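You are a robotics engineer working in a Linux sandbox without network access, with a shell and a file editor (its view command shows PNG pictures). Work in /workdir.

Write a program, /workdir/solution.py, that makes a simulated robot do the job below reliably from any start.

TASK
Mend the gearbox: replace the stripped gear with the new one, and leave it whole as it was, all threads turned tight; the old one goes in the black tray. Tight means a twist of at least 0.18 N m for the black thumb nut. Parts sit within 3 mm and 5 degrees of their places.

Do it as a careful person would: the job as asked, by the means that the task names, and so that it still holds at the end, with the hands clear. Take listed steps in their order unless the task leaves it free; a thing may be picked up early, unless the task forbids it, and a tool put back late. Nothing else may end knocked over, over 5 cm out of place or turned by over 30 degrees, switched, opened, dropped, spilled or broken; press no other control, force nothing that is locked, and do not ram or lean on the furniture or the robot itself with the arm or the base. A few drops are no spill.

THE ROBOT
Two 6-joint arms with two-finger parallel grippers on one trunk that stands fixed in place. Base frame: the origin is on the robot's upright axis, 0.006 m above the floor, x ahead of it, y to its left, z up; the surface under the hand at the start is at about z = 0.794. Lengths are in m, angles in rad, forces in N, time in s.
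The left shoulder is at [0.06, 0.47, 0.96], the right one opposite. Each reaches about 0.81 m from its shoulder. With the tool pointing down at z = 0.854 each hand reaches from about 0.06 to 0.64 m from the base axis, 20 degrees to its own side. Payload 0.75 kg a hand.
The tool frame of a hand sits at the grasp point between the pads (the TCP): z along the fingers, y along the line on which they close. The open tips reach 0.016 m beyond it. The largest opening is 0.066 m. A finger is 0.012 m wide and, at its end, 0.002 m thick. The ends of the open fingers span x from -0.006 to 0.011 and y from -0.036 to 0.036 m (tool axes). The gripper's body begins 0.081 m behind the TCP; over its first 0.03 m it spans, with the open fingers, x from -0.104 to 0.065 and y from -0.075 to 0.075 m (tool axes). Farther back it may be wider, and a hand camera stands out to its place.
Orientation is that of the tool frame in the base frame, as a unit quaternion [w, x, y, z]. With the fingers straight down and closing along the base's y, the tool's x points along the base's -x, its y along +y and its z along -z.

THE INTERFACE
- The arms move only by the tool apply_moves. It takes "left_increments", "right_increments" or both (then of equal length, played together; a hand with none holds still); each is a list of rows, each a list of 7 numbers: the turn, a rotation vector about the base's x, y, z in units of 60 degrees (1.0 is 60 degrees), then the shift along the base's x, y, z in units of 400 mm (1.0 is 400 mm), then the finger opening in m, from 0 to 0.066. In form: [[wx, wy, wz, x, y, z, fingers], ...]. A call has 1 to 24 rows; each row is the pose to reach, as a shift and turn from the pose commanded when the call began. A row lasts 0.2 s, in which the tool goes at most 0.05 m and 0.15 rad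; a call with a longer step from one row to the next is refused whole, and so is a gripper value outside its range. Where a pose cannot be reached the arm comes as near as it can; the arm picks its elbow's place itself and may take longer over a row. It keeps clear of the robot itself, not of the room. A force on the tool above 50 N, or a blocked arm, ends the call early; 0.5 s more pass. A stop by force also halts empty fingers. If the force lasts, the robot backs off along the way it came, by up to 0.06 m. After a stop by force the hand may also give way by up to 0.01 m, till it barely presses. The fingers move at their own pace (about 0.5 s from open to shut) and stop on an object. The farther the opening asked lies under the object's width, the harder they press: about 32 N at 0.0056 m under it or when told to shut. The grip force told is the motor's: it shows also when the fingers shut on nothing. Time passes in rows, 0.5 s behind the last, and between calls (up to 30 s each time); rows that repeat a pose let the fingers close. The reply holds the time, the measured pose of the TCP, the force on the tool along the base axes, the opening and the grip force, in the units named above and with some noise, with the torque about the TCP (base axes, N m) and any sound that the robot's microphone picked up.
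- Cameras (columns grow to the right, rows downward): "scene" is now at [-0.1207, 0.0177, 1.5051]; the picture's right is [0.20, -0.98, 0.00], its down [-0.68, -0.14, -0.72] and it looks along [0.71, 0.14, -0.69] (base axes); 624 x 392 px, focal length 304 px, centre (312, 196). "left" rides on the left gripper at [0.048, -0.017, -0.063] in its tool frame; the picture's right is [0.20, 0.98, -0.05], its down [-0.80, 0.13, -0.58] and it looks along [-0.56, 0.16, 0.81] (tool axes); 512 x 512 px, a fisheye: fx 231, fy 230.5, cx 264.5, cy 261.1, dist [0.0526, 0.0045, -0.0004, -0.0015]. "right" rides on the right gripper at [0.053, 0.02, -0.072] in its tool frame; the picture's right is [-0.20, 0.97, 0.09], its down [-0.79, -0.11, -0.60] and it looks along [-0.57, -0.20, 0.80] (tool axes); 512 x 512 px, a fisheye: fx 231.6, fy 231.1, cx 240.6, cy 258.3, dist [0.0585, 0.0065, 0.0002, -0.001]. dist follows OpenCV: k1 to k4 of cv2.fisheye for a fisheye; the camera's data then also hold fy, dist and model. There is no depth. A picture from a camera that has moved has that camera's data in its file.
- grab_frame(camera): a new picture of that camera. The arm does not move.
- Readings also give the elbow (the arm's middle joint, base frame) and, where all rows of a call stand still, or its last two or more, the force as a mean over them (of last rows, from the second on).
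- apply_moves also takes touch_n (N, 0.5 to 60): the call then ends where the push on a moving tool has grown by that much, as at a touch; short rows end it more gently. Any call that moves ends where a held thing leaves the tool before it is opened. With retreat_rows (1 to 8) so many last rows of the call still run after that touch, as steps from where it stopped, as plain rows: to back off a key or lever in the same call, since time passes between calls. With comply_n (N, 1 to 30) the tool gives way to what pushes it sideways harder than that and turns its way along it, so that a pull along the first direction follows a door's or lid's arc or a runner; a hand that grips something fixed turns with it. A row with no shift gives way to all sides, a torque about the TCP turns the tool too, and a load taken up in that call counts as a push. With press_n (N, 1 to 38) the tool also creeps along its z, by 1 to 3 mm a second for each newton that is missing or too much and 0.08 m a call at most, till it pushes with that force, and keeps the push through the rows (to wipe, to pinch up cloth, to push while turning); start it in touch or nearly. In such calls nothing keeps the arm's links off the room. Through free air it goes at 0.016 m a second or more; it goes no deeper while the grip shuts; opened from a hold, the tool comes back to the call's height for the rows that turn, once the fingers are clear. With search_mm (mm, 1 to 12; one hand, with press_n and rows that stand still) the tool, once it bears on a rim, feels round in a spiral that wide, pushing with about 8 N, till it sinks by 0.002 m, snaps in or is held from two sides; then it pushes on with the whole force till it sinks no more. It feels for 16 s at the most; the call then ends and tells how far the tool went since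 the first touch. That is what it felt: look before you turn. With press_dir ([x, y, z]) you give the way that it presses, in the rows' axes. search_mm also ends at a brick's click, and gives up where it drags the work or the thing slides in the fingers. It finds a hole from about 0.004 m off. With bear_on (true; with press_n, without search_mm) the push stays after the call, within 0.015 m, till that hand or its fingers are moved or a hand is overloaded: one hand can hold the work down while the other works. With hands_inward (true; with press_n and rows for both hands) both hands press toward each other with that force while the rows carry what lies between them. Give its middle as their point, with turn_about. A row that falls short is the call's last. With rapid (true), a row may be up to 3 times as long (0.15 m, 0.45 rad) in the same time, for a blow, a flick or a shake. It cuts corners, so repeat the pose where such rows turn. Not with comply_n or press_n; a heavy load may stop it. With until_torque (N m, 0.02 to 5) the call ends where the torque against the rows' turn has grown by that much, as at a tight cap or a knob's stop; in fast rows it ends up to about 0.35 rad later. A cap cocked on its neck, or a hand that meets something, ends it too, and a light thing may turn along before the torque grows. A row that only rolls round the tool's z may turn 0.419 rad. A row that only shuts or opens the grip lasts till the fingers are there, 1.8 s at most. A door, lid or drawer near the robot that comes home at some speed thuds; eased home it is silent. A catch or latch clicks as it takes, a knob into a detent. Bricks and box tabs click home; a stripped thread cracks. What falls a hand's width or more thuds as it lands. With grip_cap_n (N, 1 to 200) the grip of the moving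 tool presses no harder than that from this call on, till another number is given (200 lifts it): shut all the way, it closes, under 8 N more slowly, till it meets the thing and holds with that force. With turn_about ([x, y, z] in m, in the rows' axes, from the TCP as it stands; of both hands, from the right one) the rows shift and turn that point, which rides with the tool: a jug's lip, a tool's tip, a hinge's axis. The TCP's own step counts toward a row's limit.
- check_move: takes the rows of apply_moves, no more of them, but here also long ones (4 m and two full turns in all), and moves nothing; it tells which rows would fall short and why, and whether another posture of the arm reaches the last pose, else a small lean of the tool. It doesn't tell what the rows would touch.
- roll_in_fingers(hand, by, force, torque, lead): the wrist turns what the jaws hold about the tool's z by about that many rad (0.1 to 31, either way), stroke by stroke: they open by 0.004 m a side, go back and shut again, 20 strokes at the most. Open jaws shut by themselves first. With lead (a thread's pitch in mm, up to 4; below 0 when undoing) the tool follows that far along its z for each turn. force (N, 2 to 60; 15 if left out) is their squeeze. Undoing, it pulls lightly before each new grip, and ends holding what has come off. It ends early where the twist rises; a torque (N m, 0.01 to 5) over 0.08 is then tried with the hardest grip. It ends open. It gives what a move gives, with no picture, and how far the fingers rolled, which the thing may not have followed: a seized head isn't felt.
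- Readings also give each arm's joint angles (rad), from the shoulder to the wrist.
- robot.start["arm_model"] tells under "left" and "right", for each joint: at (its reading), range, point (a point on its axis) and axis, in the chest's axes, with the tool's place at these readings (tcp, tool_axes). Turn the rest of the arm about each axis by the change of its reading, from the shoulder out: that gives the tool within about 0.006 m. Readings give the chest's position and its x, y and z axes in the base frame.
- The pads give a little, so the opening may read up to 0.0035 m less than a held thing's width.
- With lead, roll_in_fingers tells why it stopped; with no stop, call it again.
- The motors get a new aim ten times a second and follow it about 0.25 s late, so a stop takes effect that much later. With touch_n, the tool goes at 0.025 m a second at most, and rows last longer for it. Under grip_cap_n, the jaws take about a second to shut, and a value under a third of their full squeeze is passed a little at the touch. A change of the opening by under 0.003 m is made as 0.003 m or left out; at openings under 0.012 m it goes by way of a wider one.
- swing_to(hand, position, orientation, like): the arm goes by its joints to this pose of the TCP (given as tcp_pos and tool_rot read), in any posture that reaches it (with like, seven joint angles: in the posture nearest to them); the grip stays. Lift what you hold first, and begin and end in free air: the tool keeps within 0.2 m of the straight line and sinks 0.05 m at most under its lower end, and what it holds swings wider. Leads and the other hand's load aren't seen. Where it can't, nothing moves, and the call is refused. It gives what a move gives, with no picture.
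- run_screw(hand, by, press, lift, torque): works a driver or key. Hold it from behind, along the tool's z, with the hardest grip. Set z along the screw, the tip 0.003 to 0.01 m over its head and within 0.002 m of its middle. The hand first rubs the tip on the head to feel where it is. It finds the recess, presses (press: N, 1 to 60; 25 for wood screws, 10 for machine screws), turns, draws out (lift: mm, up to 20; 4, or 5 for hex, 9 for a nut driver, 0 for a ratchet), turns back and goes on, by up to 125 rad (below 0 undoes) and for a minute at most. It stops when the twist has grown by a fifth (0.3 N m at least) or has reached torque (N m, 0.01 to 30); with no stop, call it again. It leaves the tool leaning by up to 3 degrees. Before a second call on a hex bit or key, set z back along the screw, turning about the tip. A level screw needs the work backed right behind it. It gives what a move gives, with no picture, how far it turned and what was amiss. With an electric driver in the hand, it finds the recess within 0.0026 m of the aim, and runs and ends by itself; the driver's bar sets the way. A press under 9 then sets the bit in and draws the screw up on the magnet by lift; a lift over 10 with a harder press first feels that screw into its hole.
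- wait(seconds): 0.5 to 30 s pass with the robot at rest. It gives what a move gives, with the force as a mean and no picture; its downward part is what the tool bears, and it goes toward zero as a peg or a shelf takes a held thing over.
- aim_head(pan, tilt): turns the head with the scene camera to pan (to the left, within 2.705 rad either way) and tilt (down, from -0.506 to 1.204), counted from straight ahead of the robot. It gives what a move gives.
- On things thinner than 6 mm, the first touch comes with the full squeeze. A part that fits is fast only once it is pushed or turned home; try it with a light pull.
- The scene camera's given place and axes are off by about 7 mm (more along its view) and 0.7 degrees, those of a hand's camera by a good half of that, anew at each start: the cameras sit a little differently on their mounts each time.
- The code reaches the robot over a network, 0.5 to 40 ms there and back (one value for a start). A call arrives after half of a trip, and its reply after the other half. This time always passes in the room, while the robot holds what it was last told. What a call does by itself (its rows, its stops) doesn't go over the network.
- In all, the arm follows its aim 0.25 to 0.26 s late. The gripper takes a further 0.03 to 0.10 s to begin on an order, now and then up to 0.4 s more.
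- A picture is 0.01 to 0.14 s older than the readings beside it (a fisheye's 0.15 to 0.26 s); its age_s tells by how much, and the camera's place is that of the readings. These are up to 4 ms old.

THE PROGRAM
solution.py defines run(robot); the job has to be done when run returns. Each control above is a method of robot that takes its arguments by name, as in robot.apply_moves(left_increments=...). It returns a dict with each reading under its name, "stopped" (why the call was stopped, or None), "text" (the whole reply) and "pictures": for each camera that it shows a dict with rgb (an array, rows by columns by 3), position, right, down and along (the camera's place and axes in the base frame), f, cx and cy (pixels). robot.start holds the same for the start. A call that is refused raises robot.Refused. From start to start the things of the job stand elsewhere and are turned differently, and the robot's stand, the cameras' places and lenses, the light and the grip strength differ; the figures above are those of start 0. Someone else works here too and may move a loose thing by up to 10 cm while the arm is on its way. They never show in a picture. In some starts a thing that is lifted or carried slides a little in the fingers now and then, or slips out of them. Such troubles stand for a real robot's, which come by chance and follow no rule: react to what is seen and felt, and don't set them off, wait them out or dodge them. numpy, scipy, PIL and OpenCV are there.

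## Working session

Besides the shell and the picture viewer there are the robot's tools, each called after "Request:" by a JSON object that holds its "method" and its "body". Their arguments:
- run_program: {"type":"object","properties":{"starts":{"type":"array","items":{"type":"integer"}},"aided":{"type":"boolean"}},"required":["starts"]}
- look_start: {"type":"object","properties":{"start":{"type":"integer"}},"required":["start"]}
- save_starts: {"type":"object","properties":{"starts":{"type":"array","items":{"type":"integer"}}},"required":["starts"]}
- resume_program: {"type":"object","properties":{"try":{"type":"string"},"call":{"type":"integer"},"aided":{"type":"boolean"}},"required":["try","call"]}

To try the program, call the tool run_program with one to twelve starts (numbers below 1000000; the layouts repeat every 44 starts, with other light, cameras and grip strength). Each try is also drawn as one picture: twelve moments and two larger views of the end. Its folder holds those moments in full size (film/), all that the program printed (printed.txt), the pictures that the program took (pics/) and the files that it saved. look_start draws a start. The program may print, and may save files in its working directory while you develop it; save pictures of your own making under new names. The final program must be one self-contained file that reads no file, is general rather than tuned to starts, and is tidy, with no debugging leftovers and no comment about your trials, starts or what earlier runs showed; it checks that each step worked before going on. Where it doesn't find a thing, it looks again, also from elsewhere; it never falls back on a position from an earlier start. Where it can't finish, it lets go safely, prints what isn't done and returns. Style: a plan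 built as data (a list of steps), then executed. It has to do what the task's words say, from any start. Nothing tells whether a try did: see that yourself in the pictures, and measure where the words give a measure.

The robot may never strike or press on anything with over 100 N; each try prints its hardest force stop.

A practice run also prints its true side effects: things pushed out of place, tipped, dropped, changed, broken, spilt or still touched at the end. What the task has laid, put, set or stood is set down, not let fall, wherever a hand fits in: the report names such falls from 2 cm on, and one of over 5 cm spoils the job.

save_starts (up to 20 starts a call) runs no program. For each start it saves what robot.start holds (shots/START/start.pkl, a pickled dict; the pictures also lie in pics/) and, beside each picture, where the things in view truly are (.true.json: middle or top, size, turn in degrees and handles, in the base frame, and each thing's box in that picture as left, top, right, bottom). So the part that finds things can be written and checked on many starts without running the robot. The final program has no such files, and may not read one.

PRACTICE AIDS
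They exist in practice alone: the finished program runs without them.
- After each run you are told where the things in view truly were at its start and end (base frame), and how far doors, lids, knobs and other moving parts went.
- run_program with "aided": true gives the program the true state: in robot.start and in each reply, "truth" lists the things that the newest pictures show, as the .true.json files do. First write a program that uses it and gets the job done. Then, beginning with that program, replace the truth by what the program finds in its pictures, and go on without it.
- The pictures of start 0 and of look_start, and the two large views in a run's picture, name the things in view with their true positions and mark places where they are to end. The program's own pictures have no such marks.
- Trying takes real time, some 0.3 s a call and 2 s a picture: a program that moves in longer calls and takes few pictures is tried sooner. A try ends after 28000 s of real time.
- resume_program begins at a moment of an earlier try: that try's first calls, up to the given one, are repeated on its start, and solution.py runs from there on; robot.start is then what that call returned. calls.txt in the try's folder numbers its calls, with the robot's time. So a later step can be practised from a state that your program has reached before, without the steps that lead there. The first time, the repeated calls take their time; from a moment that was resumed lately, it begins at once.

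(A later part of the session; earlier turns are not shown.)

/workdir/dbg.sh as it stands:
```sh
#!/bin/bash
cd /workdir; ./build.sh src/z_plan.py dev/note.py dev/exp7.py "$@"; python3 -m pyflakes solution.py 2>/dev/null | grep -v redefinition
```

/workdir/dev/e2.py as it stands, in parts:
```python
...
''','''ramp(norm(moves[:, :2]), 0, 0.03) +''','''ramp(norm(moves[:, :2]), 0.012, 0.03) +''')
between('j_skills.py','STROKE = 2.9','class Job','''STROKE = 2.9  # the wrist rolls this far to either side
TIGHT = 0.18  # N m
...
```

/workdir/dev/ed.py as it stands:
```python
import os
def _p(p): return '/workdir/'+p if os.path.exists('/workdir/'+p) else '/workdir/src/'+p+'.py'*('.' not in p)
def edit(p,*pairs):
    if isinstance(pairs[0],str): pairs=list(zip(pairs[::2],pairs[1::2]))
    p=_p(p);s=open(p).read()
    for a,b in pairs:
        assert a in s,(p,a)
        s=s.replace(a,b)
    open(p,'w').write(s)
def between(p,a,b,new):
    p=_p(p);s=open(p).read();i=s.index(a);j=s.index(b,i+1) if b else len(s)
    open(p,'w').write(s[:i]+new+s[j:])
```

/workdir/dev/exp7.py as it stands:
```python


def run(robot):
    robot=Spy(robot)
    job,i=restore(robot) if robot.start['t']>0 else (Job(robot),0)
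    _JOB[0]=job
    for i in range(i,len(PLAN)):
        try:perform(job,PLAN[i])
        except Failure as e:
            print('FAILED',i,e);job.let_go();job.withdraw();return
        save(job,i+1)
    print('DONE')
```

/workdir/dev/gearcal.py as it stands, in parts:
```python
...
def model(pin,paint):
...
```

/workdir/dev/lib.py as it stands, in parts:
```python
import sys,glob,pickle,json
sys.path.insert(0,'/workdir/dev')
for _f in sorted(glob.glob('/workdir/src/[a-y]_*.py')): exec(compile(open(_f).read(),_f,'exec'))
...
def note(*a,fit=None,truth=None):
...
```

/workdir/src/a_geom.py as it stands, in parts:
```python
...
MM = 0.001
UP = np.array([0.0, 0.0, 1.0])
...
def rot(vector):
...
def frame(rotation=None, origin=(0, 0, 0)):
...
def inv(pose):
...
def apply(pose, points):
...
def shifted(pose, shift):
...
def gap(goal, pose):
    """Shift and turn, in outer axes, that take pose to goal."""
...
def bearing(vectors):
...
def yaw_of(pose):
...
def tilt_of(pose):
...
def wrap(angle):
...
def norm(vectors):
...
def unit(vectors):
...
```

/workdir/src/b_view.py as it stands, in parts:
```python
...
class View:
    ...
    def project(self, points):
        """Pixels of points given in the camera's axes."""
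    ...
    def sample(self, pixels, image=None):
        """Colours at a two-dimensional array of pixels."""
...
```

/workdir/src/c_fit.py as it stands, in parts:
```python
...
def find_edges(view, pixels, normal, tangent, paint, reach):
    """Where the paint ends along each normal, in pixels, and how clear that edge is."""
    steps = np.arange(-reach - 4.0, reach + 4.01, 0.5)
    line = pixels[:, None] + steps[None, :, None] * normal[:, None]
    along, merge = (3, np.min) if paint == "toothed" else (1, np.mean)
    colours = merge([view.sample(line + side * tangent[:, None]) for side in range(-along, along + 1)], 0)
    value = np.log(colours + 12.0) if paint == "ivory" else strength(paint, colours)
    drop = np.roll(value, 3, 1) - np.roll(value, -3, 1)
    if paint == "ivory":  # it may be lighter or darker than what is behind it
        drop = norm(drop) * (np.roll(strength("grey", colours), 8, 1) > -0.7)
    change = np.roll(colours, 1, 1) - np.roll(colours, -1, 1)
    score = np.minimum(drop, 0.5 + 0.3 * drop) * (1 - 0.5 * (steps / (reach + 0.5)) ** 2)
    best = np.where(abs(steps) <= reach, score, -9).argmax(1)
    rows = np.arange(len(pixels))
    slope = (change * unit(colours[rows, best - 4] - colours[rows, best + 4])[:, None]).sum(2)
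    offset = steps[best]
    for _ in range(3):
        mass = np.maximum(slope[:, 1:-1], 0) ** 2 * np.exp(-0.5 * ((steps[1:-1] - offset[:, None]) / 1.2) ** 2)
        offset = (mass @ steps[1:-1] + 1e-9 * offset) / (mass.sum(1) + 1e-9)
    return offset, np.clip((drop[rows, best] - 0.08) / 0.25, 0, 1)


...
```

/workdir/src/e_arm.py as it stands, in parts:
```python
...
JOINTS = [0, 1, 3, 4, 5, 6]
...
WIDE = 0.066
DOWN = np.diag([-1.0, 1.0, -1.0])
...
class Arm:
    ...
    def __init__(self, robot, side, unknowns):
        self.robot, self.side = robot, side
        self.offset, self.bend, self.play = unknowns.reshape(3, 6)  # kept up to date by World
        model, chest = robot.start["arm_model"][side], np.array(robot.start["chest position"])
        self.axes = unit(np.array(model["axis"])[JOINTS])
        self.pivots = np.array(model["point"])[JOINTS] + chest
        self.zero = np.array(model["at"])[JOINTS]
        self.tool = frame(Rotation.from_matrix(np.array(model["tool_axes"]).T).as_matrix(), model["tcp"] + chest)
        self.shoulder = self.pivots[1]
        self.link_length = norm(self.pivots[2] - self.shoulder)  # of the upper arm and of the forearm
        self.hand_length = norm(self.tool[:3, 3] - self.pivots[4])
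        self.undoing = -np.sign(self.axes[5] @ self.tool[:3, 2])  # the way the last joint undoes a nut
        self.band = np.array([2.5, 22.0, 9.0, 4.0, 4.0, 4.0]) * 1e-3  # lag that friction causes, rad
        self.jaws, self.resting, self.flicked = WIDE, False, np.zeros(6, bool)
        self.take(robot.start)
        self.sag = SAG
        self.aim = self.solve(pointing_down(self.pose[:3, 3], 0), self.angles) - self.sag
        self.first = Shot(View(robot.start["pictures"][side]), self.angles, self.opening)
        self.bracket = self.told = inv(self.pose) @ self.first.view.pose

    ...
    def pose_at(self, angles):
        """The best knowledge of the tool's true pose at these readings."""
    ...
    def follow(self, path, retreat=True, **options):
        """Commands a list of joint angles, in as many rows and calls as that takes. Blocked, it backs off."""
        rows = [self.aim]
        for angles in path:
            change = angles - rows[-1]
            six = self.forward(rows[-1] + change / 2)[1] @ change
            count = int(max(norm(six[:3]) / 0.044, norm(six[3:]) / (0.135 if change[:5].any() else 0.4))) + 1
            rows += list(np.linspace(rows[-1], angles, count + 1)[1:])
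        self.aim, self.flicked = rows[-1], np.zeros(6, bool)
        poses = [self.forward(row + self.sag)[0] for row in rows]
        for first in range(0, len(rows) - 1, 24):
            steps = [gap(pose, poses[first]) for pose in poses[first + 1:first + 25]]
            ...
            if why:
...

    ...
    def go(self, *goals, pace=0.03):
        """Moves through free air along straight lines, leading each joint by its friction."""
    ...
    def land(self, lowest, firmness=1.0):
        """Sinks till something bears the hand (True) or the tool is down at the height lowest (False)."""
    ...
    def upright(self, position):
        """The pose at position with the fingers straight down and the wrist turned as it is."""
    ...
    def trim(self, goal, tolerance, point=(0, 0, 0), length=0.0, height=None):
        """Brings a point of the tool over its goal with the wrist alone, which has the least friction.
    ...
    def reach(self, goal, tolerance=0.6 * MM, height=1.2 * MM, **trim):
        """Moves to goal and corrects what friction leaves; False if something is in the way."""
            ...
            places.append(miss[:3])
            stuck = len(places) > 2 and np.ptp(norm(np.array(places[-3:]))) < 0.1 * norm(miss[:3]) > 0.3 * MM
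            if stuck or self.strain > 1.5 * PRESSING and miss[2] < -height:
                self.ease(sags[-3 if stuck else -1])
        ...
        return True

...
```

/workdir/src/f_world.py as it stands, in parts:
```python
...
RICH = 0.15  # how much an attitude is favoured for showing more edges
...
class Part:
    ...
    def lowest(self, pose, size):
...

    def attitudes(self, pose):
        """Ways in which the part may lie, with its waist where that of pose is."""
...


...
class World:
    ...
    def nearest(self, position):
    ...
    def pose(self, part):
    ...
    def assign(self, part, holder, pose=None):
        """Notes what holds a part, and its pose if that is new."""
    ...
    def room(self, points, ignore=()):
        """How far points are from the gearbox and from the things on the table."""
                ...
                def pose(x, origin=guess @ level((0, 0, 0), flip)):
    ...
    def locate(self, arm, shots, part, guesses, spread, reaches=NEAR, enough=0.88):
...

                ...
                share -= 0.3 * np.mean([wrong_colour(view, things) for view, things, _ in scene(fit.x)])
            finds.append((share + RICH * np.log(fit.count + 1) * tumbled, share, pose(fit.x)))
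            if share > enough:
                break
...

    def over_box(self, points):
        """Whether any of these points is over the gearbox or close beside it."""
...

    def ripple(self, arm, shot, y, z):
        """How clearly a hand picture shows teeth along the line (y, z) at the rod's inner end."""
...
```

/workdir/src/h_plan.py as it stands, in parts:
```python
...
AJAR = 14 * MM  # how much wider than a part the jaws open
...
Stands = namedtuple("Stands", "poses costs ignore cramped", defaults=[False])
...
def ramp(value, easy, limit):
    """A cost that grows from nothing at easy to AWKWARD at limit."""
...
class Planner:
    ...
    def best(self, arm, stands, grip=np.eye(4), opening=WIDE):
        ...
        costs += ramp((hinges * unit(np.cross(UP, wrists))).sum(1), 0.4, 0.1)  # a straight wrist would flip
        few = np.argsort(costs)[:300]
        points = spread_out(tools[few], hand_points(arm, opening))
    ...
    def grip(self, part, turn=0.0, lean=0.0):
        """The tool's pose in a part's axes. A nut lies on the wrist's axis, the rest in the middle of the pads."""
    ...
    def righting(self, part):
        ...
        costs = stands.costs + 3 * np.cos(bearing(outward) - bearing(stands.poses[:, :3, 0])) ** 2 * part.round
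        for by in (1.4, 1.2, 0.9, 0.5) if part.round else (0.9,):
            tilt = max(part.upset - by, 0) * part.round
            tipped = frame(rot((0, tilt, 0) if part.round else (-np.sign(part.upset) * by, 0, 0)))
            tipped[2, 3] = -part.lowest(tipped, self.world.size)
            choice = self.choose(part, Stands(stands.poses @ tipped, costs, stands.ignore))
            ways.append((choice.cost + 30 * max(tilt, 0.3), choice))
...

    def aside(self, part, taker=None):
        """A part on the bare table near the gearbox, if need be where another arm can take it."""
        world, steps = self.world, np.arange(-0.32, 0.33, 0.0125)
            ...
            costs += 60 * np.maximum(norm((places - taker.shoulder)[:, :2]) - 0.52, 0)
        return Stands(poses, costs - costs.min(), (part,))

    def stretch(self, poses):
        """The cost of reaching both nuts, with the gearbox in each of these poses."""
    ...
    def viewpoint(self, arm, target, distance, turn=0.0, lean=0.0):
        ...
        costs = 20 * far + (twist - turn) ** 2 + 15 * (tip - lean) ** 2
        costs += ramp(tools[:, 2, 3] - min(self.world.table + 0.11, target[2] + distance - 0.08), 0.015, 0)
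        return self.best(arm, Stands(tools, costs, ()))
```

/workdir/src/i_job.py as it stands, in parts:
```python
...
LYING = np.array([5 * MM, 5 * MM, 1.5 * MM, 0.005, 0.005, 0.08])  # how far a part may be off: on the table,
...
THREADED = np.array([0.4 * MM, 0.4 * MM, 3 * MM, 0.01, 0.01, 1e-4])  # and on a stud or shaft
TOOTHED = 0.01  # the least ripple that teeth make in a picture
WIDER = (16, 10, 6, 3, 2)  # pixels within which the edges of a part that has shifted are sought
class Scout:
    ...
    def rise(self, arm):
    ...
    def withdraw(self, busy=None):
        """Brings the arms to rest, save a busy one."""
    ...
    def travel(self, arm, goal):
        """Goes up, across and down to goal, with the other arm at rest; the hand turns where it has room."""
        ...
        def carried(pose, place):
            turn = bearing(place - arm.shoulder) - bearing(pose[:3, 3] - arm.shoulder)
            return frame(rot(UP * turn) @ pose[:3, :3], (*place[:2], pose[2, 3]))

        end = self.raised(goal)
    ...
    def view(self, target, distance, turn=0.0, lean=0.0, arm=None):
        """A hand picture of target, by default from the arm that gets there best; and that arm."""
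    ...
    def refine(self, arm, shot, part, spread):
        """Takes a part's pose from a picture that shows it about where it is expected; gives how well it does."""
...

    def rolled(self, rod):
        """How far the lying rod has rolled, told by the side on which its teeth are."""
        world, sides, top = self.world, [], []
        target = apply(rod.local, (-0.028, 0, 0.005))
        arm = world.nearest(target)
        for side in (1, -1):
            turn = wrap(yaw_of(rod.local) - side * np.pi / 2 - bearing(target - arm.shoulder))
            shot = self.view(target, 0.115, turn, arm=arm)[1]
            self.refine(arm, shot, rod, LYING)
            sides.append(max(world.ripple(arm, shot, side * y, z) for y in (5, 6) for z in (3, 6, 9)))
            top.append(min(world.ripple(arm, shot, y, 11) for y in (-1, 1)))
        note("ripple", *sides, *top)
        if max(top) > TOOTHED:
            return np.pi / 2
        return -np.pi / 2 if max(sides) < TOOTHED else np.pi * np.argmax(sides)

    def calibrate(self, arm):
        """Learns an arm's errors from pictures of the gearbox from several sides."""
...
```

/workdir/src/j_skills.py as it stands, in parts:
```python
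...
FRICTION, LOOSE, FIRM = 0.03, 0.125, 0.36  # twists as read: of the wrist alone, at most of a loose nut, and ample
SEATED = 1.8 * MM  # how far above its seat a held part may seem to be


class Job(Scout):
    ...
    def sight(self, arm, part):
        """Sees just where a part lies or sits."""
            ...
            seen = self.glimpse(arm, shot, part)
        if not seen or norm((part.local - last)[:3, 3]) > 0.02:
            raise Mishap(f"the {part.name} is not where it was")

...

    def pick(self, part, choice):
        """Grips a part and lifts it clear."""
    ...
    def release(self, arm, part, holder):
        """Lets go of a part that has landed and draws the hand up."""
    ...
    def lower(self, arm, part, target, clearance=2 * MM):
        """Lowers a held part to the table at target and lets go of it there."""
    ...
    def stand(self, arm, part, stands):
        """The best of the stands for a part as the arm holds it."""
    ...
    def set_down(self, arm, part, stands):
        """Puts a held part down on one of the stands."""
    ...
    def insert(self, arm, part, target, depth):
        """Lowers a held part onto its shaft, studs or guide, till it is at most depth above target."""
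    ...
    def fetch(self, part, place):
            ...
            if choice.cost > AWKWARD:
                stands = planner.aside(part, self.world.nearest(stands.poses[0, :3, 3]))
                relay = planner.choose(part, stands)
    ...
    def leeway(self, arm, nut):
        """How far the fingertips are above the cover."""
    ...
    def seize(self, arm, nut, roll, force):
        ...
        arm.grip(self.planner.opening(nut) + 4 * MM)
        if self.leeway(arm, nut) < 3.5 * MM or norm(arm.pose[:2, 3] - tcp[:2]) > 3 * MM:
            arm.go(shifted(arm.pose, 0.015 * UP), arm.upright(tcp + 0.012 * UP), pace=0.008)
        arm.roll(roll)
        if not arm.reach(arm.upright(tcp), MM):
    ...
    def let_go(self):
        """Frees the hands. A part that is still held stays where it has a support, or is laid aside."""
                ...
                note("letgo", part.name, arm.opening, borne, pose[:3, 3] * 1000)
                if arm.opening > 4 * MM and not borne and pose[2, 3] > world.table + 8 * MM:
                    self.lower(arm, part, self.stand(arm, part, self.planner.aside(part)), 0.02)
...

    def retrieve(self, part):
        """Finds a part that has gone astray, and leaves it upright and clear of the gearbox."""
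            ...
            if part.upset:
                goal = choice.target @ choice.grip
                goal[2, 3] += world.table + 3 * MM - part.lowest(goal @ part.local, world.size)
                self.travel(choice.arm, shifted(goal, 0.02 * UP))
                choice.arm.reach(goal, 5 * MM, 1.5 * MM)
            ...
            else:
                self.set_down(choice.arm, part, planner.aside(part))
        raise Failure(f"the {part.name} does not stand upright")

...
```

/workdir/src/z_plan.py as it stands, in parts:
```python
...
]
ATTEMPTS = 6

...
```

```bash
cd /workdir/dev && cat > /tmp/e1.py <<'EOF'
import sys; sys.path.insert(0,'/workdir/dev')
from ed import *
between('f_world','    def ripple(',None,'''    def ripple(self, arm, shot, ys):
        """How clearly a hand picture shows teeth along lines on top of the lying rod, these mm from its middle."""
        x = np.arange(-43, -13, 0.4)
        points = np.stack(np.broadcast_arrays(x, np.c_[ys], 10), -1) * MM * self.size
        eye = inv(arm.pose_at(shot.angles) @ arm.mount)
        colours = shot.view.sample(shot.view.project(apply(eye @ self.rod.local, points)))
        light = np.log(colours[..., :2] + 12.0).mean(2)
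        waves = np.exp(2j * np.pi * x / np.c_[np.linspace(2.2, 2.7, 8)]) * np.hanning(len(x))
        return 4 * abs(waves @ (light - ndimage.gaussian_filter1d(light, 5)).T).max(0) / len(x)


''')
edit('f_world','''            finds.append((share + RICH * np.log(fit.count + 1) * tumbled, share, pose(fit.x)))
''','''            merit = RICH * np.log(fit.count + 1) - 0.1 * self.afloat(part, pose(fit.x)) if tumbled else 0
            finds.append((share + merit, share, pose(fit.x)))
''','''    def over_box(self''','''    def afloat(self, part, pose):
        """From 0 to 1: how clearly a part at pose would be off the table with nothing else to bear it."""
        if self.room(pose[:3, 3], (part,)) < part.half[0]:
            return 0.5
        return min(abs(part.lowest(pose, self.size) - self.table) / (4 * MM), 1)

    def over_box(self''')
between('i_job','    def rolled(','    def calibrate(','''    def rolled(self, rod):
        """How far the lying rod has rolled, told by its teeth: on either side, on top, or else underneath."""
        world, signs = self.world, []
        target = apply(rod.local, (-0.028, 0, 0.005))
        arm = world.nearest(target)
        for side in (1, -1):
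            turn = wrap(yaw_of(rod.local) - side * np.pi / 2 - bearing(target - arm.shoulder))
            shot = self.view(target, 0.11, turn, arm=arm)[1]
            self.refine(arm, shot, rod, LYING)
            lines = world.ripple(arm, shot, np.arange(-8, 9))
            signs.append(np.array([lines[-5:].max(), lines[:5].max(), lines[6:11].mean()]) / TOOTHED)
        note("ripple", *signs)
        return (0, np.pi, np.pi / 2, -np.pi / 2)[np.argmax([*np.max(signs, 0), 0.6])]

''')
edit('i_job','TOOTHED = 0.01  # the least ripple that teeth make in a picture','TOOTHED = (0.025, 0.025, 0.007)  # the ripple that teeth make in a picture: on either edge, and on top',
'''            return frame(rot(UP * turn) @ pose[:3, :3], (*place[:2], pose[2, 3]))
''','''            straighten = unit(np.cross(UP, pose[:3, 2])) * max(tilt_of(pose) - 0.5, 0)
            return frame(rot(UP * turn) @ rot(straighten) @ pose[:3, :3], (*place[:2], pose[2, 3]))
''')
edit('h_plan','target[2] + distance - 0.08)','target[2] + distance - 0.095)',
'if part.round else (0.9,):','if part.round else (0.8,):',
'''        few = np.argsort(costs)[:300]''','''        costs += ramp(elbows[:, 2], 0.1, 0.065)  # the shoulder leans no farther
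        few = np.argsort(costs)[:300]''')
edit('e_arm','''        self.shoulder = self.pivots[1]
''','''        self.limits = np.array(model["range"])[JOINTS].T
        self.limits[0, [2, 4]] = 0.28, 0.12  # neither elbow nor wrist is ever told to go straight
        self.shoulder = self.pivots[1]
''','''        for angles in path:
            change''','''        for angles in np.clip(path, *(self.limits - self.sag)):
            change''',
'''            stuck = len(places) > 2 and np.ptp(norm(np.array(places[-3:]))) < 0.1 * norm(miss[:3]) > 0.3 * MM
''','''            stuck = len(places) > 2 and np.ptp(places[-3:] @ unit(miss[:3])) < 0.1 * norm(miss[:3]) > 0.3 * MM
            stuck &= miss[2] < height * lax  # nothing is in the way upward
''')
edit('j_skills','''        if not seen or norm((part.local - last)[:3, 3]) > 0.02:
''','''        change = gap(part.local, last)
        if not seen or norm(change[:3]) > 0.02 or abs(change[5]) > 0.6:
''','''        if self.leeway(arm, nut) < 3.5 * MM or norm(arm.pose[:2, 3] - tcp[:2]) > 3 * MM:
            arm.go(shifted(arm.pose, 0.015 * UP), arm.upright(tcp + 0.012 * UP), pace=0.008)
''','''        arm.go(shifted(arm.pose, 0.015 * UP), arm.upright(tcp + 0.016 * UP), pace=0.008)
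''')
between('j_skills','''        for _ in range(3):
            arm.reach(goal(top + 5 * MM)''','    def pick(','''        thin = part is world.cover and part.holder is None and apply(part.local, part.grip)[2] < world.table + 3 * MM
        for _ in range(2):
            for _ in range(3):
                arm.reach(goal(top + 5 * MM), 1.5 * MM, 3 * MM, length=length)
                self.sight(arm, part)
                if norm(gap(goal(top), arm.pose)[:2]) < 4 * MM:
                    break
            if thin or arm.reach(goal(0), MM, length=length) or gap(goal(0), arm.pose)[2] > -3 * MM:
                break
            arm.jaws = min(arm.jaws + 8 * MM, WIDE)  # a finger has come down on it
        if thin:
            arm.trim(goal(top), 0.7 * MM, length=length)
            arm.land(goal(-4 * MM)[2, 3])
        arm.grip(0, pressing=thin)

''')
between('j_skills','''                if arm.opening > 4 * MM and not borne''','    def retrieve(','''                if arm.opening < EMPTY:
                    world.assign(part, world if borne else None)
                elif borne or part.lowest(pose, world.size) < world.table + 8 * MM:
                    self.release(arm, part, world if borne else None)
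                else:
                    stands = self.planner.aside(part, DOWN @ part.local[:3, :3] if part.upset else None)
                    self.lower(arm, part, self.stand(arm, part, stands), 0.02)
            if not arm.jaws and arm.opening > EMPTY:
                arm.grip(min(arm.opening + AJAR, WIDE))
            self.rise(arm)
            arm.jaws = WIDE

    def set_right(self, part, choice):
        """Lets go of a toppled part so far turned that it falls towards upright. The rod is wiped over its edge."""
        world, arm = self.world, choice.arm
        goal = choice.target @ choice.grip
        goal[2, 3] += world.table + 3 * MM - part.lowest(goal @ part.local, world.size)
        self.travel(arm, shifted(goal, 0.02 * UP))
        arm.reach(goal, 5 * MM, 1.5 * MM)
        if part is world.rod:
            arm.land(goal[2, 3] - 6 * MM)
            world.assign(part, None)
            arm.grip(arm.opening + 6 * MM)
            arm.go(shifted(arm.pose, 4 * MM * UP - 0.025 * unit(arm.pose[:3, 2] * [1, 1, 0])), pace=0.005)
        self.release(arm, part, None)

''')
between('j_skills','''                goal = choice.target @ choice.grip
                goal[2, 3] += world.table + 3 * MM - part.lowest(goal @ part.local, world.size)
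                self.travel(choice.arm''','''            else:
                self.set_down(choice.arm, part, planner.aside(part))''','''                self.set_right(part, choice)
''')
edit('j_skills','SEATED = 1.8 * MM  # how far above its seat a held part may seem to be\n','SEATED = 1.8 * MM  # how far above its seat a held part may seem to be\nEMPTY = 2.5 * MM  # jaws that shut farther hold nothing\n',
'planner.aside(part, self.world.nearest(stands.poses[0, :3, 3]))','planner.aside(part, taker=self.world.nearest(stands.poses[0, :3, 3]))')
edit('h_plan','''    def aside(self, part, taker=None):
        """A part on the bare table near the gearbox, if need be where another arm can take it."""''','''    def aside(self, part, attitude=None, taker=None):
        """A part on the bare table near the gearbox; if need be tipped, or where another arm can take it."""''',
'''        return Stands(poses, costs - costs.min(), (part,))

    def stretch''','''        return Stands(poses @ part.resting(attitude, world.size), costs - costs.min(), (part,))

    def stretch''',
'''            tipped = frame(rot((0, tilt, 0) if part.round else (-np.sign(part.upset) * by, 0, 0)))
            tipped[2, 3] = -part.lowest(tipped, self.world.size)
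''','''            tipped = part.resting(rot((0, tilt, 0) if part.round else (-np.sign(part.upset) * by, 0, 0)), self.world.size)
''')
edit('f_world','''    def attitudes(self''','''    def resting(self, attitude, size):
        """Its pose when it touches the plane z = 0 in this attitude."""
        return frame(attitude, -UP * self.lowest(frame(attitude), size) * (attitude is not None))

    def attitudes(self''')
edit('dev/exp7.py',"print('FAILED',i,e);job.let_go();job.withdraw();return","""print('FAILED',i,e)
            with suppress(Failure,Mishap,robot.Refused):job.let_go();job.withdraw()
            return""")
edit('z_plan','ATTEMPTS = 6','ATTEMPTS = 8')
EOF
python3 /tmp/e1.py && cd /workdir && ./dbg.sh; python3 -c "import solution"; cd dev; cat lib.py | head -30; ls *.py
```

```text
import sys,glob,pickle,json
sys.path.insert(0,'/workdir/dev')
for _f in sorted(glob.glob('/workdir/src/[a-y]_*.py')): exec(compile(open(_f).read(),_f,'exec'))
from mont import mont,zoom
np.set_printoptions(precision=2,suppress=True,linewidth=200)
def toolpose(r,h):
    q=r[h+'_tool_rot'];return frame(Rotation.from_quat([*q[1:],q[0]]).as_matrix(),r[h+'_tcp_pos'])
def start(s): return pickle.load(open(f'/workdir/shots/{s}/start.pkl','rb'))
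def truth(s):
    T={}
    for c in ['scene','left','right']:
        for t in json.load(open(f'/workdir/shots/{s}/pics/000_{c}.true.json'))['things']:
            if 'centre' in t: T[t['name']]=t
    return T
def draw(fit,k=0,box=None,z=2,gamma=0.7,grid=0):
    view,things,_=fit.scene(fit.x)[k];pts=[];allp=[]
    for (s,pose),(P,E,N,W,_) in zip(things,fit.matches[k]):
        p=view.project(apply(pose,P));m=abs(((p-E)*N).sum(1));ok=(m<1.2)&(W>.2)
        pts+=[(p[ok],(0,255,0)),(p[~ok],(255,0,255))];allp.append(p)
    if box is None: box=(0,0,512,512)
    if isinstance(box,int):
        a=np.vstack(allp);c=np.clip(((a.min(0)+a.max(0))/2 if len(a) else np.array([256,256])).astype(int),box//2,np.array(view.rgb.shape[1::-1])-box//2);box=(c[0]-box//2,c[1]-box//2,c[0]+box//2,c[1]+box//2)
    return zoom(view.rgb,box,z,gamma,grid,pts)
FITS=[]
QUIET=[1]
def note(*a,fit=None,truth=None):
    if not QUIET[0]: print(*a)
    if fit: FITS.append(fit)
class Fake:
    def __init__(s,st):s.start=st
bundle.py
dims.py
drift.py
e1.py
e2.py
e_box.py
e_col.py
e_gear.py
e_nut.py
e_nut2.py
e_rad.py
e_rip.py
e_roll.py
e_rum.py
e_spot.py
e_tip.py
e_tray.py
ed.py
errfit.py
exp1.py
exp2.py
exp3.py
exp4.py
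exp5.py
exp6.py
exp7.py
exp8.py
exp9.py
fingerfit.py
fric.py
gearcal.py
gearcal2.py
holds.py
holds2.py
inner.py
jumps.py
kin.py
lagchk.py
lags.py
lands.py
leaf.py
leaf2.py
lib.py
mkov.py
mont.py
note.py
nuts.py
off.py
op.py
ortho.py
ov.py
rd.py
reach.py
rel.py
replay.py
rodfit.py
show.py
slip.py
t1.py
t2.py
t3.py
t4.py
t5.py
t6.py
tau.py
tau2.py
tau3.py
tmp.py
tq.py
v6.py
v_rod.py
v_spot.py
v_tray.py
zz.py
```

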